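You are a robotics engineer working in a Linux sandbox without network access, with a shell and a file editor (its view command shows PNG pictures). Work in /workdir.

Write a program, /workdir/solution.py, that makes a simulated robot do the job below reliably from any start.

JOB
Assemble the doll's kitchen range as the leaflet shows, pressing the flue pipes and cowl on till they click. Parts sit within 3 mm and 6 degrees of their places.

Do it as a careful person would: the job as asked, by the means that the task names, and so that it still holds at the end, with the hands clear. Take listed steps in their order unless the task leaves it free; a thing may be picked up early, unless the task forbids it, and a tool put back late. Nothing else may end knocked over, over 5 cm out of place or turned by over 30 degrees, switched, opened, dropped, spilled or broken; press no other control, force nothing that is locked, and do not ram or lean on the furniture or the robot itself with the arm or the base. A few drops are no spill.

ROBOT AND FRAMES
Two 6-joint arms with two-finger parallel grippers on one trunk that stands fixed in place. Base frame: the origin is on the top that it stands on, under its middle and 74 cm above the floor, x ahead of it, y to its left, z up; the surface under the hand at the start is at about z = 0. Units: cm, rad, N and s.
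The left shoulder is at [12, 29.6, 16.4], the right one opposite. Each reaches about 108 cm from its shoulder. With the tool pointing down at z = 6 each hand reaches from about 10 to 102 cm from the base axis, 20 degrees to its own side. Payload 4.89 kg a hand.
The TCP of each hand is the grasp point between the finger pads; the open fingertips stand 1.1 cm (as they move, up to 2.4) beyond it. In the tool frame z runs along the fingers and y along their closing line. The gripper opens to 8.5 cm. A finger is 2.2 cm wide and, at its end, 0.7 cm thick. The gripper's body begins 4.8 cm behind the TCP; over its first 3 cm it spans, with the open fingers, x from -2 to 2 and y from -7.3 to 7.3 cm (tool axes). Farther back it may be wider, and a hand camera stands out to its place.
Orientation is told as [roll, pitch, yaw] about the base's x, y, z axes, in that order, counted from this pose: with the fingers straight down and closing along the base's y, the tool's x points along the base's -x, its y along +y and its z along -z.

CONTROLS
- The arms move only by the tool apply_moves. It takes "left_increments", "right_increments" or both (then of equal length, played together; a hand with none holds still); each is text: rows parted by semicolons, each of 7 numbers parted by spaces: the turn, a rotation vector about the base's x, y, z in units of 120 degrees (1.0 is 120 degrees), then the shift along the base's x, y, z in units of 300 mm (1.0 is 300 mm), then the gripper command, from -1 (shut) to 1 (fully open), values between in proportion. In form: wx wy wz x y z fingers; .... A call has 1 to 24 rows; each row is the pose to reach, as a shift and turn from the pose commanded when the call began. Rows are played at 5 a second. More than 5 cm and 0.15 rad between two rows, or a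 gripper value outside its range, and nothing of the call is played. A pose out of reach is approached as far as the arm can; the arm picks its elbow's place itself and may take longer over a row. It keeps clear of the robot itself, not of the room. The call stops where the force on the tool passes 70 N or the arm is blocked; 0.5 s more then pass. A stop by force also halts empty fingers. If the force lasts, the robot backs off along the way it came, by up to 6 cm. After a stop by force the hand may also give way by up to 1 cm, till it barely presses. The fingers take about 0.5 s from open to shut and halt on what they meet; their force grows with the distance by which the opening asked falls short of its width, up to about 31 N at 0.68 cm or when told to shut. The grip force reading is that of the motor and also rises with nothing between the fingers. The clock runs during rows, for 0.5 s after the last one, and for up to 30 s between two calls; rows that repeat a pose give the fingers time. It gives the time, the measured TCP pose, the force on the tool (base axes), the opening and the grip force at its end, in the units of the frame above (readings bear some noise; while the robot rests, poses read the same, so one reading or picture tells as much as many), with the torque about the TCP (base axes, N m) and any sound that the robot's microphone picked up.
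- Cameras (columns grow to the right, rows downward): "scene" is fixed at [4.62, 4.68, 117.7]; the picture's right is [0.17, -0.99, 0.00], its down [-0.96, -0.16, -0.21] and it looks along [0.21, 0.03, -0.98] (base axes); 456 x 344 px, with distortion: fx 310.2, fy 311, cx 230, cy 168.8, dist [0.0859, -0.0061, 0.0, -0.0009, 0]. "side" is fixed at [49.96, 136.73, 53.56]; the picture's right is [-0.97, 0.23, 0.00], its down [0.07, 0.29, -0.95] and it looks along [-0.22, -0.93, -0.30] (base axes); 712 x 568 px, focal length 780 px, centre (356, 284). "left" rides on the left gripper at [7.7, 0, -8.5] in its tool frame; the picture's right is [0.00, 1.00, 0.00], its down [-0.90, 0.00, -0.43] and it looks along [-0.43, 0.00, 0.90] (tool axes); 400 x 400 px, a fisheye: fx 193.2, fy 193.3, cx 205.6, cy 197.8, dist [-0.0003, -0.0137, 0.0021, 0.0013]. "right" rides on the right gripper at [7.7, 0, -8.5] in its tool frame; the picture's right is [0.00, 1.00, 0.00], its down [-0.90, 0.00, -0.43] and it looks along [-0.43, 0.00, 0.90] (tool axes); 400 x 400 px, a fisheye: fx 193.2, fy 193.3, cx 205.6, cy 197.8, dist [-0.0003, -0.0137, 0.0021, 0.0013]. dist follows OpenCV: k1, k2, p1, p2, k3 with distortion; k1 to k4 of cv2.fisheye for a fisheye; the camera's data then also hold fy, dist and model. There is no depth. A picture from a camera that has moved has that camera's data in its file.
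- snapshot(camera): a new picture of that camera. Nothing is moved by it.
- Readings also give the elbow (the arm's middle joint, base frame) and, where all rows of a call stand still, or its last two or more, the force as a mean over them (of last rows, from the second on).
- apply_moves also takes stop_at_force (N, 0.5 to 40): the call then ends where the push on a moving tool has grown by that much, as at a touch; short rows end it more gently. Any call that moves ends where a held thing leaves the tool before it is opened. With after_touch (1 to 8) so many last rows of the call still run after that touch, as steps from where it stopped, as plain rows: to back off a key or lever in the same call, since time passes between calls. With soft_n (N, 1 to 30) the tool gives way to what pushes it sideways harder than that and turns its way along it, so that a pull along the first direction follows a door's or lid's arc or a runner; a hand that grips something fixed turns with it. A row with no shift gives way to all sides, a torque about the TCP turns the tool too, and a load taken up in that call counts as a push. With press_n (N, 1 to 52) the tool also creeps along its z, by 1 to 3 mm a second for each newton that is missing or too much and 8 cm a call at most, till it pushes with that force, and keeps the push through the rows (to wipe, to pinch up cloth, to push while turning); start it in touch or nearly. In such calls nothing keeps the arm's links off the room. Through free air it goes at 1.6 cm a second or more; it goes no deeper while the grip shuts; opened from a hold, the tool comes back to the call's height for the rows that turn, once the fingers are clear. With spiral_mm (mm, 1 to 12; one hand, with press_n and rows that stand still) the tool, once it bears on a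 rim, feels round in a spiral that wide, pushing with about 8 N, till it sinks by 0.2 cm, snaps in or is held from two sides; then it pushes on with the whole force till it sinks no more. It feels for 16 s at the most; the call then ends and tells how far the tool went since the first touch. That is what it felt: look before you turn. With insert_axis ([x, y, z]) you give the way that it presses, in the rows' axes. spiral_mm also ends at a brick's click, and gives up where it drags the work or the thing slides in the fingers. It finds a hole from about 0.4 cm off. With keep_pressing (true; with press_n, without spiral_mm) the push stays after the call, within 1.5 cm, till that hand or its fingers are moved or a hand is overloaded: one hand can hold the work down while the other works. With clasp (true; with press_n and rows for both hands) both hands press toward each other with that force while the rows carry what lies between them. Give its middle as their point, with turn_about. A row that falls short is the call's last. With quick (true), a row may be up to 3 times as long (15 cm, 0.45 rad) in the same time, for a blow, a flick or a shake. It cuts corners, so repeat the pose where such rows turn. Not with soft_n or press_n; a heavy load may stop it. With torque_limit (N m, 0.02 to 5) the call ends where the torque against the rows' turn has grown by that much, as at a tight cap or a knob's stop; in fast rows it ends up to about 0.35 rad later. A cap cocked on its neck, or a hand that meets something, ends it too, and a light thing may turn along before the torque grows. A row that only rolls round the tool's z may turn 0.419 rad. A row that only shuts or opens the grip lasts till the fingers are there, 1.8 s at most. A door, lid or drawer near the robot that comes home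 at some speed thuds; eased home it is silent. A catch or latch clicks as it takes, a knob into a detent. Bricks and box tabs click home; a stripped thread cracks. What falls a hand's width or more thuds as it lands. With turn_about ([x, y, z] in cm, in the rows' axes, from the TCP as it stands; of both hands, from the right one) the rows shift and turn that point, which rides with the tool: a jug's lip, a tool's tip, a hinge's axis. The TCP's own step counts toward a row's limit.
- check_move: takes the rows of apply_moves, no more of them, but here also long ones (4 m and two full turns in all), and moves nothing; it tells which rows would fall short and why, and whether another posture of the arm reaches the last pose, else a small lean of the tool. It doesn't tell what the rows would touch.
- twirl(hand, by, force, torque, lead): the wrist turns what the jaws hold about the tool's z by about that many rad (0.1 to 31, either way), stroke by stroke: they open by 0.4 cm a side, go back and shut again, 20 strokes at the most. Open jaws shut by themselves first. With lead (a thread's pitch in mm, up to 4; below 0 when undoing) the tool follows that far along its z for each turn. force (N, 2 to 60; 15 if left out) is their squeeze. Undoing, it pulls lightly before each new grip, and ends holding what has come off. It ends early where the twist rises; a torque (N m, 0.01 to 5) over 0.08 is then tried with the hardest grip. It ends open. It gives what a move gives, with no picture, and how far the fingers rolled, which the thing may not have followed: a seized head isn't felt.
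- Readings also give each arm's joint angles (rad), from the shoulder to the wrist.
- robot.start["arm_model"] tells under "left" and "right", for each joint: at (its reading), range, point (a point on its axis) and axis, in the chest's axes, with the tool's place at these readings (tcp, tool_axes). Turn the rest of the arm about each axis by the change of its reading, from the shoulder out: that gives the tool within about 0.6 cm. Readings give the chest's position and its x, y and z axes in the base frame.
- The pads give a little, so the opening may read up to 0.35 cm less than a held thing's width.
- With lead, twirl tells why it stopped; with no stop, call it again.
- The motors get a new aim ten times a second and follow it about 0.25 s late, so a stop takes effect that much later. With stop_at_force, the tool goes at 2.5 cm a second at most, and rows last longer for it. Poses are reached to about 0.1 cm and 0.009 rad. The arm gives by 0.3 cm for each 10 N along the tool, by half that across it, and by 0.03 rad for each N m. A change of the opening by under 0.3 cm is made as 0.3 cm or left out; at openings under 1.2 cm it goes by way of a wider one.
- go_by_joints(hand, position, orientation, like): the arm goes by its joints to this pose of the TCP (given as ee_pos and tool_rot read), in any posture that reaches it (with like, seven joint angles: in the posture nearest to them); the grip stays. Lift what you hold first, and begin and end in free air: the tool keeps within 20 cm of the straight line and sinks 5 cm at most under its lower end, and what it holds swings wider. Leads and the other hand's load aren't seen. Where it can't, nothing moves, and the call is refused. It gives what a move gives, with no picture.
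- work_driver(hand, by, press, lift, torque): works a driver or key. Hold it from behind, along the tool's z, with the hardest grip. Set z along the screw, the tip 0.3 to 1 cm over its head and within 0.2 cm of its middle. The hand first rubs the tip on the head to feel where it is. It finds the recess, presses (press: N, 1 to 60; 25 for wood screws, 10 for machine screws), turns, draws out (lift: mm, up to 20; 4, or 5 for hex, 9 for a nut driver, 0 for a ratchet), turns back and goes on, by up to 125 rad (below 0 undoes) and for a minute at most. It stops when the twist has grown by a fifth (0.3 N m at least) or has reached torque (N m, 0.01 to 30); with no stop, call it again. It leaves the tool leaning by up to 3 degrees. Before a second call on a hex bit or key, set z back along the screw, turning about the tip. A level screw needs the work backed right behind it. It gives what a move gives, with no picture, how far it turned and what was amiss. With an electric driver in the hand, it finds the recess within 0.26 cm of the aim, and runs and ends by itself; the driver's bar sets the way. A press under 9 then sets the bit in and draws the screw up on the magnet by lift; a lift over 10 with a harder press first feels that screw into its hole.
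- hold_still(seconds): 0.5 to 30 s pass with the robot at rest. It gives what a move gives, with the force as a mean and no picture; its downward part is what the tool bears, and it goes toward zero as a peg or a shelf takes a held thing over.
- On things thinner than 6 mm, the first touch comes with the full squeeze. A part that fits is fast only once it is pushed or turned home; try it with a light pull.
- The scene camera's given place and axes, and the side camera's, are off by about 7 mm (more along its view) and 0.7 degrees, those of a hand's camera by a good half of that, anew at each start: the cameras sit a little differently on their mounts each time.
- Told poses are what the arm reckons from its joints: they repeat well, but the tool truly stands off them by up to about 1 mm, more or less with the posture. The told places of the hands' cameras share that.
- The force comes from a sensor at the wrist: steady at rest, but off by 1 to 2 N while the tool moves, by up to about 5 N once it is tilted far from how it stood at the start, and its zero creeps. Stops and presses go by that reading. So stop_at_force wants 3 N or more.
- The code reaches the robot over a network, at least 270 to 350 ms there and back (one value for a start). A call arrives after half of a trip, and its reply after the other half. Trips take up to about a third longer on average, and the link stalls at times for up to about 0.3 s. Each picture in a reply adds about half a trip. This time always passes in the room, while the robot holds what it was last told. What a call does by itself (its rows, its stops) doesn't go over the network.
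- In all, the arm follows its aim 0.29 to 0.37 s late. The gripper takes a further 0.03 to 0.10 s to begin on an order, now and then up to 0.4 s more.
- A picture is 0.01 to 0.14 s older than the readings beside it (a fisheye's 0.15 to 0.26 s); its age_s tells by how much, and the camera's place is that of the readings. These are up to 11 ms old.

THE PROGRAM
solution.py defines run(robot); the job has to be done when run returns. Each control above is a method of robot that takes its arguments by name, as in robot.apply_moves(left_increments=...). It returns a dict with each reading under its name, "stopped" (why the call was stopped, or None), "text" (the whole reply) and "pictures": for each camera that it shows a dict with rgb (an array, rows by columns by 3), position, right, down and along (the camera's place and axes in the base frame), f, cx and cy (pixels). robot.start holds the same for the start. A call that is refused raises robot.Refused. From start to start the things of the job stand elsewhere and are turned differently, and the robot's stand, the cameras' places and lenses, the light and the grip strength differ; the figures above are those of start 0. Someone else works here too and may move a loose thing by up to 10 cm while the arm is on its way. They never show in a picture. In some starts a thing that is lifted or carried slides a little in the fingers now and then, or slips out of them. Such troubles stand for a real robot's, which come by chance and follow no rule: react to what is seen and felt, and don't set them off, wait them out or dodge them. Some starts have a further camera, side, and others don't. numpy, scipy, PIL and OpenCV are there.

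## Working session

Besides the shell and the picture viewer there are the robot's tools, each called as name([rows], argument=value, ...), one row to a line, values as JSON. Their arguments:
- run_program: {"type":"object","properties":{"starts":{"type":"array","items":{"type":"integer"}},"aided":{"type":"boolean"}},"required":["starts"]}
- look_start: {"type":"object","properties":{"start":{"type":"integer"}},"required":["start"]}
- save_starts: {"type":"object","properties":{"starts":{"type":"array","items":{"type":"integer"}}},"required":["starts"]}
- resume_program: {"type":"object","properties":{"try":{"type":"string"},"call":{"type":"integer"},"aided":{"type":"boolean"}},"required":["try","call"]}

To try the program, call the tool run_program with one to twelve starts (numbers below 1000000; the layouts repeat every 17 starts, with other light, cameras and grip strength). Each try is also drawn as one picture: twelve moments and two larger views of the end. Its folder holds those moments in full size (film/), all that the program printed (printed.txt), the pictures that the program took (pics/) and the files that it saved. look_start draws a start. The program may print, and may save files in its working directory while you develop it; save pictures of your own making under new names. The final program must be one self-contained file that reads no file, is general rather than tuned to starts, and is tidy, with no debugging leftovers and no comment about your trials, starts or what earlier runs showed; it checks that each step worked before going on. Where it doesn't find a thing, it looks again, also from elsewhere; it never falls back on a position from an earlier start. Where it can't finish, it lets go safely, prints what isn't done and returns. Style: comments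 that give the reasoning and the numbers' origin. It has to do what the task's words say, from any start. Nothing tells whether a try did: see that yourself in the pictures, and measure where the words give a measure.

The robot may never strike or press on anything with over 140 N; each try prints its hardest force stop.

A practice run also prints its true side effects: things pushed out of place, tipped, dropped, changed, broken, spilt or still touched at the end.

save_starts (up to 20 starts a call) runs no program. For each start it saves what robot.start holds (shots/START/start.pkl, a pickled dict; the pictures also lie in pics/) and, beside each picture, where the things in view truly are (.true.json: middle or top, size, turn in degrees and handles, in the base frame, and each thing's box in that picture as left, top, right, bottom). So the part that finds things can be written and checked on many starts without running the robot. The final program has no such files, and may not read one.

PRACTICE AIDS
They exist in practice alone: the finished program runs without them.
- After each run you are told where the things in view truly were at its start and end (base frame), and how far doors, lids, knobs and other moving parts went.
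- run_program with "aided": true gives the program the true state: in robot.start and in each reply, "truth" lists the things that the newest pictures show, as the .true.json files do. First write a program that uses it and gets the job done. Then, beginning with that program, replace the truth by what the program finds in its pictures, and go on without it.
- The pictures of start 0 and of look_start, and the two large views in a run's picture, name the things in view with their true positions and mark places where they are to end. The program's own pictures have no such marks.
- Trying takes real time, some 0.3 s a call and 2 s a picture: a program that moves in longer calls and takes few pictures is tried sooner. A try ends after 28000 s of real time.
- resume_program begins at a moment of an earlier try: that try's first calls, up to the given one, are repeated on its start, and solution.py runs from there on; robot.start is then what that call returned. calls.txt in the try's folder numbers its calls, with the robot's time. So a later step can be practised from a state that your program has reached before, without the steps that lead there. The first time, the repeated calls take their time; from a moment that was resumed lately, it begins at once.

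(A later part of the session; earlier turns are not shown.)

```bash
cd /workdir && cat src/00* src/10_maths.py src/20_shapes.py src/30_models.py 2>/dev/null
```

```text
import itertools
from dataclasses import dataclass, replace
from functools import lru_cache

import cv2
import numpy as np
from scipy import ndimage
from scipy.optimize import linear_sum_assignment
from scipy.spatial import ConvexHull
from scipy.spatial.transform import Rotation

# --------------------------------------------------------------------------
# Rigid motions. Lengths are in cm, poses are 4 x 4 matrices.
# --------------------------------------------------------------------------

X, Y, Z = np.eye(3)
DOWN = np.diag([-1.0, 1.0, -1.0])  # tool axes at roll = pitch = yaw = 0


def unit(v):
    v = np.asarray(v, float)
    return v / np.maximum(np.linalg.norm(v, axis=-1, keepdims=True), 1e-12)


def cross(u, v):
    return np.array([u[1] * v[2] - u[2] * v[1], u[2] * v[0] - u[0] * v[2], u[0] * v[1] - u[1] * v[0]])


def turn(vector):
    """Rotation matrix of a rotation vector in rad."""
    return cv2.Rodrigues(np.asarray(vector, float))[0]


def about(axis, degrees):
    return turn(unit(axis) * np.radians(degrees))


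def turn_vector(matrix):
    return Rotation.from_matrix(matrix[:3, :3]).as_rotvec()


def pose(position=(0, 0, 0), rotation=np.eye(3)):
    matrix = np.eye(4)
    matrix[:3, :3], matrix[:3, 3] = rotation, position
    return matrix


def inverse(a):
    return pose(-a[:3, :3].T @ a[:3, 3], a[:3, :3].T)


def apply(a, points):
    return np.asarray(points, float) @ a[:3, :3].T + a[:3, 3]


def shifted(a, shift):
    return pose(a[:3, 3] + shift, a[:3, :3])


def turned(a, rotation, centre):
    """Pose a, turned about a point that is given in the outer frame."""
    return pose(centre + rotation @ (a[:3, 3] - centre), rotation @ a[:3, :3])


def gap(a, b):
    """Distance in cm and angle in degrees between two poses."""
    cosine = (np.trace(a[:3, :3].T @ b[:3, :3]) - 1) / 2
    return np.linalg.norm(a[:3, 3] - b[:3, 3]), np.degrees(np.arccos(np.clip(cosine, -1, 1)))


def between(a, b, share):
    rotation = turn(share * turn_vector(b[:3, :3] @ a[:3, :3].T)) @ a[:3, :3]
    return pose(a[:3, 3] + share * (b[:3, 3] - a[:3, 3]), rotation)


def angle(u, v):
    return np.degrees(np.arccos(np.clip(unit(u) @ unit(v), -1, 1)))


def swing(u, v):
    """The shortest rotation that takes direction u to direction v."""
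    axis = cross(u, v)
    return about(axis if np.linalg.norm(axis) > 1e-9 else cross(u, [0.6, 0.8, 0.1]), angle(u, v))


# --------------------------------------------------------------------------
# Shapes: unions of boxes and cones, less holes. They give the edges that a
# camera would see, the colour along each ray and the distance to a point.
# --------------------------------------------------------------------------

class Box:
    def __init__(self, xs, ys, zs, paint, at=np.eye(4)):
        corners = np.sort(np.array([xs, ys, zs], float), axis=1)
        self.at = at @ pose(corners.mean(axis=1))
        self.half = (corners[:, 1] - corners[:, 0]) / 2
        self.paint = paint

    def span(self, eye, rays):
        """Where the rays enter and leave the solid."""
        rays = np.where(np.abs(rays) < 1e-9, 1e-9, rays)
        middle, reach = -eye / rays, self.half / np.abs(rays)
        near, far = middle - reach, middle + reach
        return (np.maximum(np.maximum(near[:, 0], near[:, 1]), near[:, 2]),
                np.minimum(np.minimum(far[:, 0], far[:, 1]), far[:, 2]))

    def normals(self, points):
        return np.eye(3)[np.argmax(np.abs(points) - self.half, axis=1)] * np.sign(points)

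    def distance(self, points):
        out = np.abs(points) - self.half
        return np.linalg.norm(np.maximum(out, 0), axis=-1) + np.minimum(out.max(axis=-1), 0)

    def creases(self, step):
        points, tangents = [], []
        for axis in range(3):
            along = spread(self.half[axis], step)
            for signs in itertools.product((-1, 1), repeat=2):
                line = np.tile(np.insert(signs, axis, 0) * self.half, (len(along), 1))
                line[:, axis] = along
                points.append(line)
                tangents.append(np.tile(np.eye(3)[axis], (len(along), 1)))
        return np.vstack(points), np.vstack(tangents)

    def limbs(self, eye, step):
        return np.zeros((0, 3)), np.zeros((0, 3))


class Cone:
    def __init__(self, zs, radii, paint, at=np.eye(4)):
        self.at = at @ pose([0, 0, (zs[0] + zs[1]) / 2])
        self.radius = (radii[0] + radii[1]) / 2
        self.slope = (radii[1] - radii[0]) / (zs[1] - zs[0])
        self.half = np.array([max(radii), max(radii), abs(zs[1] - zs[0]) / 2])
        self.paint = paint

    def span(self, eye, rays):
        rise = np.where(np.abs(rays[:, 2]) < 1e-9, 1e-9, rays[:, 2])
        middle, reach = -eye[2] / rise, self.half[2] / np.abs(rise)
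        radius, growth = self.radius + self.slope * eye[2], self.slope * rise
        a = rays[:, 0] ** 2 + rays[:, 1] ** 2 - growth ** 2 + 1e-12
        b = rays[:, :2] @ eye[:2] - radius * growth
        square = b ** 2 - a * (eye[:2] @ eye[:2] - radius ** 2)
        root = np.sqrt(np.maximum(square, 0)) / np.abs(a)
        first, second = -b / a - root, -b / a + root
        # A ray that is steeper than the cone's side stays in it to one end.
        near = np.where(a > 0, first, np.where(growth > 0, second, -np.inf))
        far = np.where(a > 0, second, np.where(growth > 0, np.inf, first))
        far = np.where((square < 0) & (a > 0), -np.inf, far)
        return np.maximum(near, middle - reach), np.minimum(far, middle + reach)

    def outside(self, points):
        side = np.hypot(points[..., 0], points[..., 1]) - self.radius - self.slope * points[..., 2]
        return side / np.hypot(1, self.slope), np.abs(points[..., 2]) - self.half[2]

    def normals(self, points):
        side, end = self.outside(points)
        outward = unit(unit(points * [1, 1, 0]) - self.slope * Z)
        return np.where((side > end)[:, None], outward, np.sign(points[:, 2:]) * Z)

    def distance(self, points):
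        side, end = self.outside(points)
        return np.hypot(np.maximum(side, 0), np.maximum(end, 0)) + np.minimum(np.maximum(side, end), 0)

    def creases(self, step):
        points, tangents = [], []
        for z in (-self.half[2], self.half[2]):
            radius = self.radius + self.slope * z
            angles = spread(np.pi, step / max(radius, step))
            ring = np.column_stack([np.cos(angles), np.sin(angles), 0 * angles])
            points.append(radius * ring + z * Z)
            tangents.append(np.cross(Z, ring))
        return np.vstack(points), np.vstack(tangents)

    def limbs(self, eye, step):
        """The two lines along which the side turns away from the eye."""
        cosine = (self.radius + self.slope * eye[2]) / max(np.hypot(eye[0], eye[1]), 1e-9)
        z = spread(self.half[2], step / np.hypot(1, self.slope))[:, None]
        points, tangents = [], []
        for sign in (-1, 1):
            bearing = np.arctan2(eye[1], eye[0]) + sign * np.arccos(np.clip(cosine, -1, 1))
            outward = np.array([np.cos(bearing), np.sin(bearing), 0])
            points.append((self.radius + self.slope * z) * outward + z * Z)
            tangents.append(np.tile(unit(self.slope * outward + Z), (len(z), 1)))
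        return np.vstack(points), np.vstack(tangents)


def spread(half, step):
    """Evenly spaced values in -half..half, about a step apart."""
    count = max(1, int(2 * half / step + 0.487))
    return ((np.arange(count) + 0.5) / count * 2 - 1) * half


def lathe(profile, paint, at=np.eye(4)):
    """Cones through a list of (height, radius) about the z axis."""
    return [Cone((a[0], b[0]), (a[1], b[1]), paint, at)
            for a, b in zip(profile, profile[1:]) if b[0] != a[0]]


def wire(points, radius, paint):
    """Rods from point to point."""
    points = np.array(points, float)
    return [Cone((0, np.linalg.norm(b - a)), (radius, radius), paint, pose(a, swing(Z, b - a)))
            for a, b in zip(points, points[1:])]


class Shape:
    def __init__(self, solids, holes=(), step=0.16):
        self.solids, self.holes, self.step = list(solids), list(holes), step
        self.members = self.solids + self.holes
        self.into = [inverse(s.at) for s in self.members]
        self.paints = np.array([s.paint for s in self.members])
        creases = [s.creases(step) for s in self.members]
        self.points = np.vstack([apply(s.at, c[0]) for s, c in zip(self.members, creases)])
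        self.tangents = np.vstack([c[1] @ s.at[:3, :3].T for s, c in zip(self.members, creases)])
        self.skin = self.points[np.abs(self.distance(self.points)) < 0.005]
        self.low, self.high = self.skin.min(axis=0), self.skin.max(axis=0)
        self.centre = (self.low + self.high) / 2
        self.radius = np.linalg.norm(self.skin - self.centre, axis=1).max() + step

    def distance(self, points):
        each = [s.distance(apply(into, points)) for s, into in zip(self.members, self.into)]
        result = np.min(each[:len(self.solids)], axis=0)
        for hole in each[len(self.solids):]:
            result = np.maximum(result, -hole)
        return result

    def edges(self, eye):
        points, tangents = [self.points], [self.tangents]
        for solid, into in zip(self.members, self.into):
            if isinstance(solid, Cone):
                p, t = solid.limbs(apply(into, eye), self.step)
                points.append(apply(solid.at, p))
                tangents.append(t @ solid.at[:3, :3].T)
        return np.vstack(points), np.vstack(tangents)

    def cast(self, eye, rays):
        """Depth of the first hit along each unit ray, and the member hit."""
        spans = [s.span(apply(into, eye), rays @ s.at[:3, :3]) for s, into in zip(self.members, self.into)]
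        count = len(self.solids)
        near, far = np.array([s[0] for s in spans[:count]]), np.array([s[1] for s in spans[:count]])
        member = np.repeat(np.arange(count)[:, None], len(rays), axis=1)
        for index, (enter, leave) in enumerate(spans[count:], count):
            within = (near > enter) & (near < leave)
            near, member = np.where(within, leave, near), np.where(within, index, member)
        near = np.where((near < far) & (near > 0), near, np.inf)
        first, columns = np.argmin(near, axis=0), np.arange(len(rays))
        return near[first, columns], member[first, columns]

    def normals(self, points, member):
        result = np.zeros_like(points)
        for index in np.unique(member):
            solid, chosen = self.members[index], member == index
            sign = 1 if index < len(self.solids) else -1
            result[chosen] = sign * solid.normals(apply(self.into[index], points[chosen])) @ solid.at[:3, :3].T
        return result
# --------------------------------------------------------------------------
# The kit and the workplace, as measured in the hand cameras' pictures.
# The range's frame: origin under the middle of its body on the board's top,
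# x to its back, y to the left (the fire box's side), z up.
# --------------------------------------------------------------------------

BOARD_TOP = 0.9
FLOOR, LEDGE, WALL_TOP, HOB_TOP = 2.8, 4.6, 8.4, 9.0  # heights in the range
FIRE_Y, OVEN_Y, INSIDE_X, GROOVE_X = 3.7, -2.4, 0.24, -2.41  # middles in the range
HOLE_X, HOLE_Y, FLUE_X = -0.71, 4.1, 2.14  # places on the hob
FORWARD = about(Y, -90)  # takes z to the range's front


def range_shape():
    tall = (FLOOR, WALL_TOP)
    solids = [Box((-6.2, 4.3), (-9, 9), (0, 1.17), "slate"),
              Box((-2.8, 2.8), (-6.2, 6.2), (2.4, FLOOR), "green"),
              Box((-4.2, -2.8), (1.75, 5.7), (2.4, FLOOR), "green"),  # apron
              Box((-2.8, -2.02), (1.5, 5.9), (4.35, LEDGE), "green"),  # sill
              Box((2.5, 2.8), (-6.2, 6.2), tall, "green")]
    solids += [Box((-2.8, 2.8), ys, tall, "green") for ys in ((-6.2, -5.9), (1.1, 1.5), (5.9, 6.2))]
    for ys in ((-5.9, -5.5), (0.7, 1.1), (1.5, 1.9), (5.5, 5.9)):  # lips of the grooves
        solids += [Box(xs, ys, tall, "green") for xs in ((-2.8, -2.62), (-2.2, -2.02))]
    solids += [Box((-2.02, 2.5), ys, (FLOOR, LEDGE), "black") for ys in ((1.5, 1.9), (5.5, 5.9))]
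    rim = pose([INSIDE_X, OVEN_Y, FLOOR])
    for s in (-1, 1):
        solids += [Box((1.25 * s, 1.65 * s), (-2.57, 2.57), (0, 0.3), "black", rim),
                   Box((-1.25, 1.25), (2.17 * s, 2.57 * s), (0, 0.3), "black", rim)]
    return Shape(solids, step=0.2)


RANGE = range_shape()
BOARD = Shape([Box((-7.7, 24.3), (-39, 39), (-BOARD_TOP, 0), "board")], step=1.0)
# Two slotted holders and two pegs are fixed on the board.
FIXTURES = [Shape([Box((4.0, 5.7), (20.3, 25.9), (0, 1.2), "wood")],
                  [Box((4.64, 5.06), (20.9, 25.3), (0, 1.203), "wood")]),
            Shape([Box((11.37, 13.23), (21, 29.05), (0, 1.2), "wood")],
                  [Box((12.08, 12.52), (21.5, 28.55), (0, 1.203), "wood")]),
            *(Shape([Cone((0, 0.85), (0.42, 0.42), "wood", pose([4.8, y, 0]))]) for y in (-22.5, -29.5))]
# The leaflet leans back by 36 degrees behind the board; this is the room it may take.
LEAFLET = Shape([Box((0, 20), (-32, 27), (0, 34), "paper", pose([24.3, 0, -BOARD_TOP], about(Y, 36)))], step=4)
# In the base frame: the walls, the shelf over the table's back, and the camera mast's foot.
ROOM = Shape([Box((72, 90), (-80, 100), (0, 120), "wall"), Box((-60, 90), (-80, -61.5), (0, 120), "wall"),
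              Box((45, 90), (-80, 100), (68, 120), "wall")], step=20)
MAST = Shape([Cone((0, 4.8), (5.3, 5.3), "robot"), Cone((4.8, 9), (4.6, 3.4), "robot"),
              Box((-7, 7), (-2.8, 2.8), (8.5, 12), "robot")], step=0.5)


@dataclass
class Pinch:
    """Two opposite faces that the pads can take: their middle, the closing
    line and the width. Round or sloping faces let the pads climb off."""
    point: tuple
    axis: np.ndarray
    width: float
    room: float = 1.0  # how much wider the jaws open on their way to it
    cost: float = 0.0


@dataclass(eq=False)
class Part:
    name: str
    shape: Shape
    seat: tuple  # where the middle of its underside ends, in the range
    order: int  # in how many turns about its z it looks the same
    pinches: list
    travel: float  # the straight way in, from where it first comes close
    play: float  # how far it may be off to the side on that way
    wires: list = ()  # thin handles on a round body; only they tell how it is turned

    def __post_init__(self):
        self.turns = [pose(rotation=about(Z, 360 * i / self.order)) for i in range(self.order)]
        self.plain = replace(self, order=ROUND, wires=()) if self.wires else self
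        if self.wires:
            self.shape = Shape(self.shape.solids + self.wires, self.shape.holes)


ROUND = 24


def knob(at, scale):
    profile = [(0, 0.16), (0.43, 0.16), (0.43, 0.4), (0.9, 0.4), (1.03, 0.24)]
    return lathe(np.array(profile) * scale, "brass", pose(at, FORWARD))


def door(name, width, height, knob_y, seat):
    shape = Shape([Box((-0.15, 0.15), (-width / 2, width / 2), (0, height), "cream"),
                   *knob((-0.15, knob_y, height / 2), (1, 1))])
    pinches = [Pinch((0, 0, height - 0.3), X, 0.3, 1.4),  # by its faces, where it stands
               Pinch((-0.8, knob_y, height / 2), Y, 0.8, 1.2, 1.0),  # by its knob, where it lies face up
               Pinch((0, 0, height - 0.5), Y, width, 0.9, 1.0)]  # by its edges, where it lies face down
    return Part(name, shape, seat, 1, pinches, height, 0.06)


def pipe(name, length, paint, height):
    profile = [(0, 0.82), (0.72, 0.82), (0.72, 0.75), (length - 0.3, 0.75), (length - 0.3, 0.81), (length, 0.81)]
    shape = Shape(lathe(profile, paint) + pin(pose([0, 0, length])), [Cone((-0.003, 1), (0.52, 0.52), paint)])
    return Part(name, shape, (FLUE_X, 0, height), ROUND, [Pinch((0, 0, length - 1.1), Y, 1.5, 1.2)], 1.0, 0.15)


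def pin(at):
    return lathe([(0, 0.48), (0.72, 0.48), (0.96, 0.31)], "silver", at)


def kit():
    bars = [Box((c - 0.2, c + 0.2), (-1.8, 1.8), (0, 0.3), "black", pose(rotation=about(Z, a)))
            for c in (-0.96, 0, 0.96) for a in (0, 90)]
    walls = [Box((1.8, 2.1), (-2.1, 2.1), (0, 1.3), "black", pose(rotation=about(Z, a))) for a in range(0, 360, 90)]
    tin = [Box((-1, 1), (-1.5, 1.5), (1.37, 1.92), "loaf"), Box((-0.64, 0.64), (-1.87, 1.87), (1.37, 1.92), "loaf"),
           Box((-1.15, 1.15), (-2.07, 2.07), (0, 1.37), "silver")]
    pan = Shape([Box((0, 5.1), (-1.55, 1.55), (0, 1.3), "black"), Box((-0.23, 0), (-1.72, 1.72), (0, 1.78), "cream"),
                 *knob((-0.23, 0, 0.87), (1.32, 1.17))], [Box((0.3, 4.8), (-1.26, 1.26), (0.3, 1.303), "black")])
    hob = Shape([Box((-2.9, 2.9), (-6.6, 6.6), (0.47, 1.07), "black"), *pin(pose([FLUE_X, 0, 1.07])),
                 *(Box((-1.88, 2.4), (5.5 * s, 5.78 * s), (0, 0.47), "black") for s in (-1, 1))],
                [Cone((0.467, 1.073), (1.3, 1.3), "black", pose([HOLE_X, HOLE_Y * s, 0])) for s in (-1, 0, 1)])
    cowl = Shape(lathe([(0, 0.81), (1.2, 0.81), (1.2, 1.15), (1.38, 1.15), (2.08, 0.18)], "black"),
                 [Cone((-0.003, 1), (0.52, 0.52), "black")])
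    pot = Shape(lathe([(0, 1.1), (0.4, 1.1), (0.4, 1.4), (0.6, 1.55), (2.6, 1.55)], "copper"),
                [Cone((0.7, 2.603), (1.35, 1.35), "lining")])
    handle = np.array([(-0.39, 1.55, 2.19), (-0.39, 1.88, 2.19), (0.39, 1.88, 2.19), (0.39, 1.55, 2.19)])
    cover = lathe([(0, 1.08), (0.4, 1.08), (0.4, 1.55), (0.62, 1.55), (0.72, 0.37), (1.23, 0.37),
                   (1.23, 0.6), (2.0, 0.6), (2.15, 0.42)], "silver")
    lid = (lathe([(0, 1.2), (0.5, 1.2), (0.5, 1.55), (0.7, 1.55), (1.08, 0.3)], "copper")
           + lathe([(1.08, 0.3), (1.28, 0.3), (1.28, 0.49), (1.9, 0.49)], "black"))
    kettle = lathe([(0, 1.05), (0.35, 1.05), (0.35, 1.35), (0.85, 1.57), (1.73, 1.57), (2.33, 1.29), (2.75, 0.2)], "blue")
    spout = wire([(0, -1.55, 1.4), (0, -2.02, 1.82), (0, -2.19, 2.43)], 0.17, "blue")
    bow = wire([(0, 1.1 * np.cos(a), 2.4 + 1.51 * np.sin(a)) for a in np.linspace(0, np.pi, 7)], 0.14, "black")
    return [  # in the leaflet's order; within step 9 the pot goes first, as it needs the room at its sides
        Part("grate", Shape(bars + walls), (INSIDE_X, FIRE_Y, LEDGE), 4,
             [Pinch((-1.95, 0, 1.0), X, 0.3, 1.0), Pinch((0, 0, 0.65), X, 4.2, 1.0, 2.0)], 3.8, 0.1),
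        Part("loaf tin", Shape(tin), (INSIDE_X, OVEN_Y, FLOOR), 2,
             [Pinch((0, 0, 1.15), X, 2.3), Pinch((0, 0, 0.9), Y, 4.14, 1.0, 1.0)], 6.0, 0.1),
        Part("coal", Shape(lathe([(0, 1.62), (0.92, 1.62), (1.36, 1.3), (1.7, 0.72)], "coal")),
             (INSIDE_X, FIRE_Y, LEDGE + 0.3), ROUND, [Pinch((0, 0, 0.9), X, 3.2)], 4.0, 0.2),
        Part("ash pan", pan, (-2.8, FIRE_Y, FLOOR), 1,
             [Pinch((-1.1, 0, 0.87), Y, 0.93, 1.2), Pinch((2.0, 0, 0.8), Y, 3.1, 1.0, 2.0)], 5.1, 0.2),
        door("fire door", 4.26, 3.78, -1.2, (GROOVE_X, FIRE_Y, LEDGE)),
        door("oven door", 6.85, 5.58, -2.35, (GROOVE_X, OVEN_Y, FLOOR)),
        Part("hob", hob, (0, 0, WALL_TOP - 0.47), 1, [Pinch((0, 0, 0.85), X, 5.8)], 0.5, 0.1),
        pipe("long pipe", 5.2, "black", HOB_TOP),
        pipe("brass pipe", 2.76, "brass", HOB_TOP + 5.2),
        Part("cowl", cowl, (FLUE_X, 0, HOB_TOP + 7.96), ROUND, [Pinch((0, 0, 1.28), Y, 2.3)], 1.0, 0.15),
        Part("pot", pot, (HOLE_X, 0, HOB_TOP - 0.4), 2,
             [Pinch((0, 0, 1.9), Y, 3.1, 1.5), Pinch((0, 0, 1.6), X, 3.1, 1.0, 1.0)], 0.5, 0.15,
             wire(handle, 0.06, "brass") + wire(handle * [1, -1, 1], 0.06, "brass")),
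        Part("cover", Shape(cover), (HOLE_X, HOLE_Y, HOB_TOP - 0.4), ROUND, [Pinch((0, 0, 1.65), Y, 1.2)], 0.5, 0.15),
        Part("kettle", Shape(kettle), (HOLE_X, -HOLE_Y, HOB_TOP - 0.4), 1,
             [Pinch((0, 0, 1.4), X, 3.15), *(Pinch((0, 0, 1.4), about(Z, a) @ X, 3.15, 1.0, 0.3) for a in (-30, 30))],
             0.5, 0.15, spout + bow),
        Part("lid", Shape(lid), (HOLE_X, 0, HOB_TOP + 1.7), ROUND, [Pinch((0, 0, 1.62), Y, 0.98)], 0.5, 0.12),
    ]
```

```bash
cd /workdir && cat src/40_robot.py src/50_space.py src/55_world.py
```

```text
# --------------------------------------------------------------------------
# The robot: its hands, its arms and the calls that move them.
# --------------------------------------------------------------------------

class Trouble(Exception):
    """A step went wrong in a way that a new look and a new try may mend."""


WIDE = 8.52  # the jaws' full opening
MOUNT = pose([7.68, 0, -8.45], np.array([[0, 1, 0], [-0.9028, 0, -0.43], [-0.43, 0, 0.9028]]).T)


def finger_tip(opening):
    """How far the fingertips stand beyond the TCP: they swing on links of 5.75 cm."""
    return np.sqrt(5.749 ** 2 - (opening / 2 - 0.57) ** 2) - 3.3


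def finger_links(opening):
    """The three links behind the finger on the +y side, as ends in (y, z), and their half width in x."""
    h, joint = opening / 2, finger_tip(opening) - 4.45
    elbow = (h + 2.35, joint - 0.35)
    return [((h + 1.3, joint + 0.25), elbow, 1.3), ((1.27, -7.8), (h + 0.75, joint), 1.95),
            ((h + 2.5, joint - 0.65), (5.5 + 0.17 * h, -6.35 - 0.55 * h), 1.3)]


@lru_cache(maxsize=None)
def hand_shape(opening):
    """The hand in its tool frame. The steps on a finger's back were found by touch."""
    solids = [Box((-2, 2), (-3.6, 3.6), (-7.8, -4.8), "robot"), Cone((-16, -7.8), (4.2, 4.2), "robot"),
              Box((-5.6, -3), (-2, 2), (-11, -7), "robot"), Box((-1.4, 1.4), (-1.4, 1.4), (-2.7, -0.1), "robot", MOUNT)]
    for side in (np.eye(4), pose(rotation=about(Z, 180))):
        tip = side @ pose([0, opening / 2, finger_tip(opening)])
        solids += [Box((-1.1, 1.1), (0, 0.68), (-3.75, 0), "robot", tip),
                   Box((-0.75, 0.75), (0.68, 1.08), (-3.9, -0.55), "robot", tip),
                   Box((-0.75, 0.75), (1.08, 1.38), (-3.9, -0.85), "robot", tip)]
        for a, b, half in finger_links(opening):
            a, b = np.array([0, *a]), np.array([0, *b])
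            solids.append(Box((-half, half), (-0.55, 0.55), (-0.45, np.linalg.norm(b - a) + 0.45), "robot",
                              side @ pose(a, about(X, np.degrees(np.arctan2(a[1] - b[1], b[2] - a[2]))))))
    return Shape(solids, step=0.25)


def beads(a, b, count, radius):
    """A row of balls, each as x, y, z and radius."""
    share = np.linspace(0, 1, count)[:, None]
    return np.column_stack([np.asarray(a) * (1 - share) + np.asarray(b) * share, np.full(count, radius)])


def moved_balls(a, balls):
    return np.column_stack([apply(a, balls[:, :3]), balls[:, 3]])


@lru_cache(maxsize=None)
def hand_balls(opening):
    """A rougher and slightly larger hand, for ways through the air."""
    h, tip = opening / 2, finger_tip(opening)
    balls = [beads((0, 0, -8.5), (0, 0, -14), 3, 4.0), beads((-4.3, 0, -8), (-4.3, 0, -10), 2, 2.0),
             beads((8.2, 0, -9.6), (5.5, 0, -10.8), 2, 2.1)]
    for s, x in itertools.product((-1, 1), (-0.55, 0.55)):
        balls.append(beads((x, s * (h + 0.55), tip - 0.55), (x, s * (h + 0.7), tip - 3.3), 4, 0.8))
        balls += [beads((2 * x, s * a[0], a[1]), (2 * x, s * b[0], b[1]), 3, 0.9) for a, b, _ in finger_links(opening)]
    return np.vstack(balls)


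def ball_gaps(a, b):
    """Least gap between balls a (..., n, 4) and balls b (..., m, 4)."""
    squares = sum((a[..., :, None, i] - b[..., None, :, i]) ** 2 for i in range(3))
    return (np.sqrt(squares) - a[..., :, None, 3] - b[..., None, :, 3]).min(axis=(-1, -2))


# The camera mast as the controller keeps clear of it, found with check_move.
POLE = np.vstack([beads((0, 0, 1), (0, 0, 7), 3, 3.8), beads((0, 0, 9), (-15, 0, 82), 26, 2.2)])


class Kinematics:
    """Closed-form kinematics of one arm, in the posture that it starts in.
    The lengths are those between the axes of robot.start["arm_model"]."""

    UPPER, FORE, OFFSET, WRIST, TOOL, SHOULDER = 42.5, 39.2, 13.4, 10.0, 24.2, 13.8

    def __init__(self, name, start):
        model = start["arm_model"][name]
        self.side = 1.0 if name == "right" else -1.0
        self.base = np.array(start["chest position"]) + model["point"][0]
        self.limits = np.delete(np.array(model["range"]), 2, axis=0)
        self.limits[4] = 0.35, np.pi - 0.35  # away from the stretched wrist

    def bearings(self, heading):
        cosine, sine = np.cos(heading), np.sin(heading)
        return np.array([cosine, sine, 0]), self.side * np.array([-sine, cosine, 0])

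    def chain(self, q):
        ahead, across = self.bearings(self.side * q[0])

        def leaning(a):
            return np.sin(a) * ahead + np.cos(a) * Z

        elbow = self.base + self.UPPER * leaning(q[1])
        wrist = elbow + self.FORE * leaning(q[1] + q[2])
        link = leaning(q[1] + q[2] - q[3] + np.pi / 2)
        z = np.sin(q[4]) * leaning(q[1] + q[2] - q[3] + np.pi) + np.cos(q[4]) * across
        x = turn(self.side * q[5] * z) @ -link
        position = wrist + self.OFFSET * across + self.WRIST * link + self.TOOL * z
        return pose(position, np.column_stack([x, cross(z, x), z])), across, elbow, wrist, link

    def forward(self, q):
        return self.chain(q)[0]

    def balls(self, q):
        """The tool's pose and the arm as balls: 0-2 the foot, 3-14 the shoulder
        and upper arm, 15-27 the elbow and forearm, 28-38 the wrist."""
        tool, across, elbow, wrist, link = self.chain(q)
        base, z, second = self.base, tool[:3, 2], wrist + self.OFFSET * across
        third = second + self.WRIST * link
        return tool, np.vstack([
            beads(base - 14 * Z, base + 2 * Z, 3, 6.7), beads(base + 4 * across, base + 15.8 * across, 3, 6.0),
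            beads(base + self.SHOULDER * across, elbow + self.SHOULDER * across, 9, 5.3),
            beads(elbow + 2 * across, elbow + 15 * across, 3, 5.9), beads(elbow, wrist, 10, 4.3),
            beads(wrist - 2 * across, second - across, 4, 4.4), beads(second - link, third, 3, 4.6),
            beads(third - 2 * z, third + 9 * z, 4, 4.2)])

    def solve(self, tool, margin=0.05):
        """The joint angles of a pose, or None where it is out of reach."""
        s, z = self.side, tool[:3, 2]
        third = tool[:3, 3] - self.TOOL * z - self.base
        radius = np.hypot(third[0], third[1])
        if radius < self.OFFSET + 2:
            return None
        heading = np.arctan2(third[1], third[0]) - s * np.arcsin(self.OFFSET / radius)
        ahead, across = self.bearings(heading)
        link = s * unit(cross(z, across))
        wrist = third - self.WRIST * link
        out, up = wrist @ ahead, wrist[2]
        cosine = (out ** 2 + up ** 2 - self.UPPER ** 2 - self.FORE ** 2) / (2 * self.UPPER * self.FORE)
        if abs(cosine) > min(0.995, 0.97 - margin):
            return None
        bend = np.arccos(cosine)
        lean = np.arctan2(out, up) - np.arctan2(self.FORE * np.sin(bend), self.UPPER + self.FORE * cosine)
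        pitch = lean + bend + np.pi / 2 - np.arctan2(link @ ahead, link[2])
        pitch = (pitch - self.limits[3, 0]) % (2 * np.pi) + self.limits[3, 0]
        roll = s * np.arctan2(cross(-link, tool[:3, 0]) @ z, -link @ tool[:3, 0])
        q = np.array([s * heading, lean, bend, pitch, np.arccos(np.clip(z @ across, -1, 1)), roll])
        return q if np.all((q > self.limits[:, 0] + margin) & (q < self.limits[:, 1] - margin)) else None


class Arm:
    # Where an arm waits while the other works: the left turns its shoulder
    # away from the parts; the right has the wall beside it and can't.
    PARKED = {"left": (-2.6, -0.2, 1.6, 1.4, np.pi / 2, 0), "right": (-0.55, -0.3, 1.75, 1.45, np.pi / 2, 0)}

    def __init__(self, robot, name):
        self.robot, self.name = robot, name
        self.kinematics = Kinematics(name, robot.start)
        self.parked = self.kinematics.forward(self.PARKED[name])
        self.parked_balls = self.balls(self.parked, WIDE)
        self.mount = MOUNT  # the camera on the tool, until it is calibrated
        self.read(robot.start)
        self.aim = self.tool  # the commanded pose, which the rows count from
        self.opening = WIDE  # as commanded
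        self.load = None  # the part in the jaws and its pose in the tool frame
        self.other = None

    def read(self, reply):
        rotation = Rotation.from_euler("xyz", reply[self.name + "_tool_rot"]).as_matrix() @ DOWN
        self.tool = pose(reply[self.name + "_ee_pos"], rotation)
        self.width = reply[self.name + "_width"]
        self.force = np.array(reply[self.name + "_ft_force"])
        self.text = reply["text"]

    def balls(self, tool, opening):
        q = self.kinematics.solve(tool, margin=-0.1)
        return np.vstack([self.kinematics.balls(q)[1], moved_balls(tool, hand_balls(round(opening, 1)))])

    def self_clearance(self, balls):
        """Room that is left before the controller would hold the arm back, for balls
        (..., n, 4) of arm and hand. The margins are those that check_move shows."""
        moving, hand = balls[..., 6:, :], balls[..., 39:, :]
        return np.min([ball_gaps(moving, self.other.parked_balls[:39]) - 2.3, ball_gaps(moving, POLE) - 0.8,
                       ball_gaps(balls[..., 32:, :], balls[..., :15, :]) - 3.2,
                       ball_gaps(hand, balls[..., 18:27, :]) - 2.5], axis=0)

    def play(self, rows, **options):
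        """Moves the tool through poses. Tells whether a touch stopped it."""
        for first in range(0, len(rows), 24):
            chunk = rows[first:first + 24]
            numbers = [[*turn_vector(row[:3, :3] @ self.aim[:3, :3].T) / np.radians(120),
                        *(row[:3, 3] - self.aim[:3, 3]) / 30, 2 * self.opening / WIDE - 1] for row in chunk]
            text = "; ".join(" ".join(f"{value:.5f}" for value in row) for row in numbers)
            reply = self.robot.apply_moves(**{self.name + "_increments": text}, **options)
            self.read(reply)
            stopped, short = reply["stopped"], "out of reach" in self.text
            self.aim = self.tool if stopped or short else chunk[-1]
            if stopped and "stop_at_force" in options and "force on the tool changed" in stopped:
                return True
            if stopped or short and gap(self.tool, chunk[-1])[0] > 0.3:
                raise Trouble(stopped or f"the {self.name} arm fell short")
        return False

    def line(self, target, step=1.5, **options):
        """Goes straight to a pose; a last row at rest lets the arm catch up."""
        distance, degrees = gap(self.aim, target)
        count = int(max(1, np.ceil(distance / step), np.ceil(degrees / 6)))
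        return self.play([between(self.aim, target, i / count) for i in range(1, count + 1)] + [target], **options)

    def set_jaws(self, opening):
        self.opening = float(np.clip(opening, 0, WIDE))
        self.play([self.aim] * 2)


# --------------------------------------------------------------------------
# Free space. An obstacle is a shape with its pose in the base frame.
# --------------------------------------------------------------------------

TABLE = Shape([Box((-10, 74), (-60, 75), (-5, 0), "table")], step=20)
CRUISE = 5.3  # above the tallest loose part, wherever someone may have put it


def distances(obstacles, points, reach):
    """Distance from points (n, 3) to the nearest obstacle, as far as a reach."""
    result = np.full(len(points), float(reach))
    for shape, at in obstacles:
        local = (points - at[:3, 3]) @ at[:3, :3]
        near = np.all((local > shape.low - reach) & (local < shape.high + reach), axis=1)
        if near.any():
            result[near] = np.minimum(result[near], shape.distance(local[near]))
    return result


def ball_clearance(obstacles, balls):
    """Least gap to the obstacles, for balls (..., n, 4)."""
    flat = balls.reshape(-1, 4)
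    return (distances(obstacles, flat[:, :3], 8) - flat[:, 3]).reshape(balls.shape[:-1]).min(axis=-1)


def is_clear(obstacles, shape, at, margin):
    """Whether a shape keeps a margin from obstacles. Solids first meet with an
    edge of one of them, so the edges of each are tried against the other."""
    skin, centre = apply(at, shape.skin), apply(at, shape.centre)
    for other, place in obstacles:
        local = apply(inverse(place), centre)
        if np.linalg.norm(local - np.clip(local, other.low, other.high)) > shape.radius + margin:
            continue
        if distances([(other, place)], skin, margin + 0.01).min() < margin:
            return False
        if distances([(shape, at)], apply(place, other.skin), margin + 0.01).min() < margin:
            return False
    return True


def can_stand(arm, tool, opening, obstacles):
    """Whether the arm reaches a pose, clear of the robot and with its links clear of the room."""
    if arm.kinematics.solve(tool) is None:
        return False
    balls = arm.balls(tool, opening)
    return arm.self_clearance(balls) > 0 and ball_clearance(obstacles, balls[6:39]) > 1.5


def load_balls(arm):
    """The held part as small balls in the tool frame."""
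    if arm.load is None:
        return np.zeros((0, 4))
    part, held = arm.load
    points = apply(held, part.shape.skin[::max(1, len(part.shape.skin) // 40)])
    return np.column_stack([points, np.full(len(points), 0.3)])


def leg(arm, a, b):
    """Closely spaced poses from a to b: straight if only the height differs, else by the joints."""
    qa, qb = arm.kinematics.solve(a, -0.1), arm.kinematics.solve(b, -0.1)
    if qa is None or qb is None:
        return None
    distance, degrees = gap(a, b)
    if degrees < 0.1 and np.linalg.norm(a[:2, 3] - b[:2, 3]) < 0.01:
        return [between(a, b, share) for share in np.linspace(0, 1, int(distance / 0.7) + 2)]
    count = int(max(distance / 0.7, np.abs(qb - qa).max() / 0.03, abs(qb[0] - qa[0]) / 0.015)) + 2
    return [a] + [arm.kinematics.forward(q) for q in np.linspace(qa, qb, count)[1:-1]] + [b]


def is_free_way(arm, poses, obstacles):
    """The arm lags and cuts corners, so it needs 1.5 cm of room; less only near ends that have less."""
    poses = poses[:-1:2] + poses[-1:]
    if any(arm.kinematics.solve(p, 0) is None for p in poses[1:]):
        return False
    load = load_balls(arm)
    balls = np.array([np.vstack([arm.balls(p, arm.width), moved_balls(p, load)]) for p in poses])
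    steps = np.linalg.norm(np.diff(balls[:, 39:, :3], axis=0), axis=2).max(axis=1)
    gone = np.concatenate([[0], np.cumsum(steps)])
    flat = np.concatenate([[0], np.cumsum(np.linalg.norm(np.diff(balls[:, 39:, :2], axis=0), axis=2).max(axis=1))])

    def keeps(clearance, margin, along, slope):
        ramps = np.minimum(clearance[0] + slope * along, clearance[-1] + slope * (along[-1] - along))
        return np.all(clearance >= np.minimum(margin, ramps) - 0.15)

    return (keeps((balls[:, 39:, 2] - balls[:, 39:, 3]).min(axis=1), CRUISE, flat, 1.0)
            and keeps(ball_clearance(obstacles, balls[:, 6:]), 1.5, np.maximum(gone - 4, flat), 0.3)
            and keeps(arm.self_clearance(balls[:, :len(balls[0]) - len(load)]), 0.5, gone, 0.0))


def rows_along(poses):
    """Rows within the limits of apply_moves, shorter towards both ends of a leg."""
    rows, last = [], poses[0]
    for here, following in zip(poses[1:], poses[2:]):
        to_end = min(gap(here, end)[0] + gap(here, end)[1] / 6 for end in (poses[0], poses[-1]))
        distance, degrees = gap(last, following)
        if distance > min(4.4, 1.8 + 0.7 * to_end) or degrees > 8.2:
            rows.append(here)
            last = here
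    return rows + [poses[-1]]


def find_way(arm, target, obstacles):
    """Rows to a pose: over the lowest height that is free, else by a detour."""
    start, random = arm.aim, np.random.default_rng(0)
    for attempt in range(40):
        height = min(start[2, 3], target[2, 3]) + (0, 3, 6, 10, 14, 19)[attempt % 6]
        stops = [start, *(shifted(end, Z * max(0, height - end[2, 3])) for end in (start, target)), target]
        if attempt >= 6:
            ends = [arm.kinematics.solve(p, -0.1) for p in stops[1:3]]
            if ends[0] is None or ends[1] is None:
                continue
            middle = arm.kinematics.forward((ends[0] + ends[1]) / 2)
            middle = pose([random.uniform(20, 40), middle[1, 3] + random.uniform(-15, 15), random.uniform(16, 30)],
                          swing(middle[:3, 2], -Z) @ middle[:3, :3])
            stops.insert(2, middle)
        legs = [leg(arm, a, b) for a, b in zip(stops, stops[1:]) if max(gap(a, b)) > 0.01]
        if None not in legs and (not legs or is_free_way(arm, sum(legs, []), obstacles)):
            return sum(map(rows_along, legs), []) + [target]
    return None


def viewpoints(arm, point, distance, toward, obstacles):
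    """Poses from which the hand's camera sees a point, unhidden and above the
    fingers in its picture. Those from the given direction and near the hand come first."""
    q, options = arm.kinematics.solve(arm.aim, -0.1), []
    slants = [np.eye(3)] + [about(Z, a) @ about(Y, b) for b in (15, 30, 45) for a in range(0, 360, 45)]
    for slant, roll, farther in itertools.product(slants, range(0, 360, 30), (0, 5, 12)):
        axes = swing(Z, toward) @ slant @ about(Z, roll) @ DOWN
        eye = point - (distance + farther) * axes[:, 2]
        tool = pose(eye - axes @ arm.mount[:3, 3], axes)
        joints = arm.kinematics.solve(tool, 0.1) if axes[2, 2] < -0.45 else None
        if joints is not None:
            cost = angle(-axes[:, 2], toward) / 10 + farther / 3 + 0.5 * np.abs(joints - q).sum()
            options.append((cost, eye, tool))
    for _, eye, tool in sorted(options, key=lambda option: option[0]):
        if not can_stand(arm, tool, WIDE, obstacles):
            continue
        balls = arm.balls(tool, arm.width)
        sight = beads(point + 2.5 * unit(eye - point), eye, 16, 0.7)
        if (ball_clearance(obstacles, balls[39:]) > 1.2 and ball_clearance(obstacles, sight) > 0
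                and ball_gaps(sight, np.vstack([balls[:28], arm.other.parked_balls[:15], POLE[3:]])) > 0.5):
            yield tool


# --------------------------------------------------------------------------
# What is known of where things are.
# --------------------------------------------------------------------------

@lru_cache(maxsize=None)
def rests(part):
    """The ways in which a part can lie on a flat top, as rotations, upright first.
    It lies steadily where no tilt of 12 degrees would lower its middle."""
    shape = part.shape
    cloud = np.random.default_rng(0).uniform(shape.low, shape.high, (20000, 3))
    hull = ConvexHull(shape.skin - cloud[shape.distance(cloud) < 0].mean(axis=0))
    tilted = np.array([about(Z, a) @ about(Y, 12) @ -Z for a in range(0, 360, 3)])
    found = []
    for *down, depth in sorted(hull.equations, key=lambda face: (face[2] > -0.999, -face[3])):
        if any(np.dot(down, t[:3, :3] @ rest[2]) < -0.9 for rest in found for t in part.turns):
            continue
        rest = swing(down, -Z)
        if (tilted @ rest @ hull.points[hull.vertices].T).max(axis=1).min() > -depth - 0.003:
            found.append(rest)
    return found


def headings(part, rest):
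    """A rest turned about the vertical, in steps that move the part's rim by about a centimetre."""
    span = 360 / part.order if abs(rest[2, 2]) > 0.99 else 360
    return [about(Z, a) @ rest for a in np.linspace(0, span, int(span * part.shape.radius / 55) + 1, endpoint=False)]


class World:
    def __init__(self):
        self.range = None  # the range's pose; it is fixed on the board, but the board can slide
        self.loose = {}  # the parts that lie about, with their poses
        self.fitted = {}  # the parts in the range, with their poses in it

    def fixed(self):
        room = [(shape, np.eye(4)) for shape in (TABLE, ROOM, MAST)]
        if self.range is None:
            return room
        return (room + [(shape, self.range) for shape in (BOARD, RANGE, LEAFLET, *FIXTURES)]
                + [(part.shape, self.range @ at) for part, at in self.fitted.items()])

    def things(self, *but):
        """Everything but the given shapes."""
        things = self.fixed() + [(part.shape, at) for part, at in self.loose.items()]
        return [thing for thing in things if thing[0] not in but]

    def ground(self, points):
        """Height of the table, board or plinth under each point."""
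        heights = np.zeros(len(points))
        for box in (BOARD.solids[0], RANGE.solids[0]) if self.range is not None else ():
            at = self.range @ box.at
            heights[np.all(np.abs(apply(inverse(at), points)[:, :2]) < box.half[:2], axis=1)] = at[2, 3] + box.half[2]
        return heights

    def laid(self, shape, rotation, point):
        """The pose of a shape that is let down at a point until it touches."""
        at = pose(point - rotation @ shape.centre, rotation)
        skin = apply(at, shape.skin)
        return shifted(at, Z * (self.ground(skin) - skin[:, 2]).max())

    def tilts(self, shape, point, step):
        """A part that lies across the edge of the board or plinth may lean away from it."""
        ring = np.array([about(Z, a) @ X for a in range(0, 360, 10)])
        heights = self.ground(point + shape.radius * ring)
        if np.ptp(heights) < 0.5:
            return [np.eye(3)]
        return [about(cross(heights @ ring, Z), a) for a in range(0, 52, step)]

    def leanings(self, shape, rotation, point):
        """The tilts at which it lies lowest there, as poses."""
        poses = [self.laid(shape, tilt @ rotation, point) for tilt in self.tilts(shape, point, 2)]
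        heights = np.array([apply(at, shape.centre)[2] for at in poses])
        return [poses[i] for i in np.flatnonzero(heights == ndimage.minimum_filter1d(heights, 9))]
```

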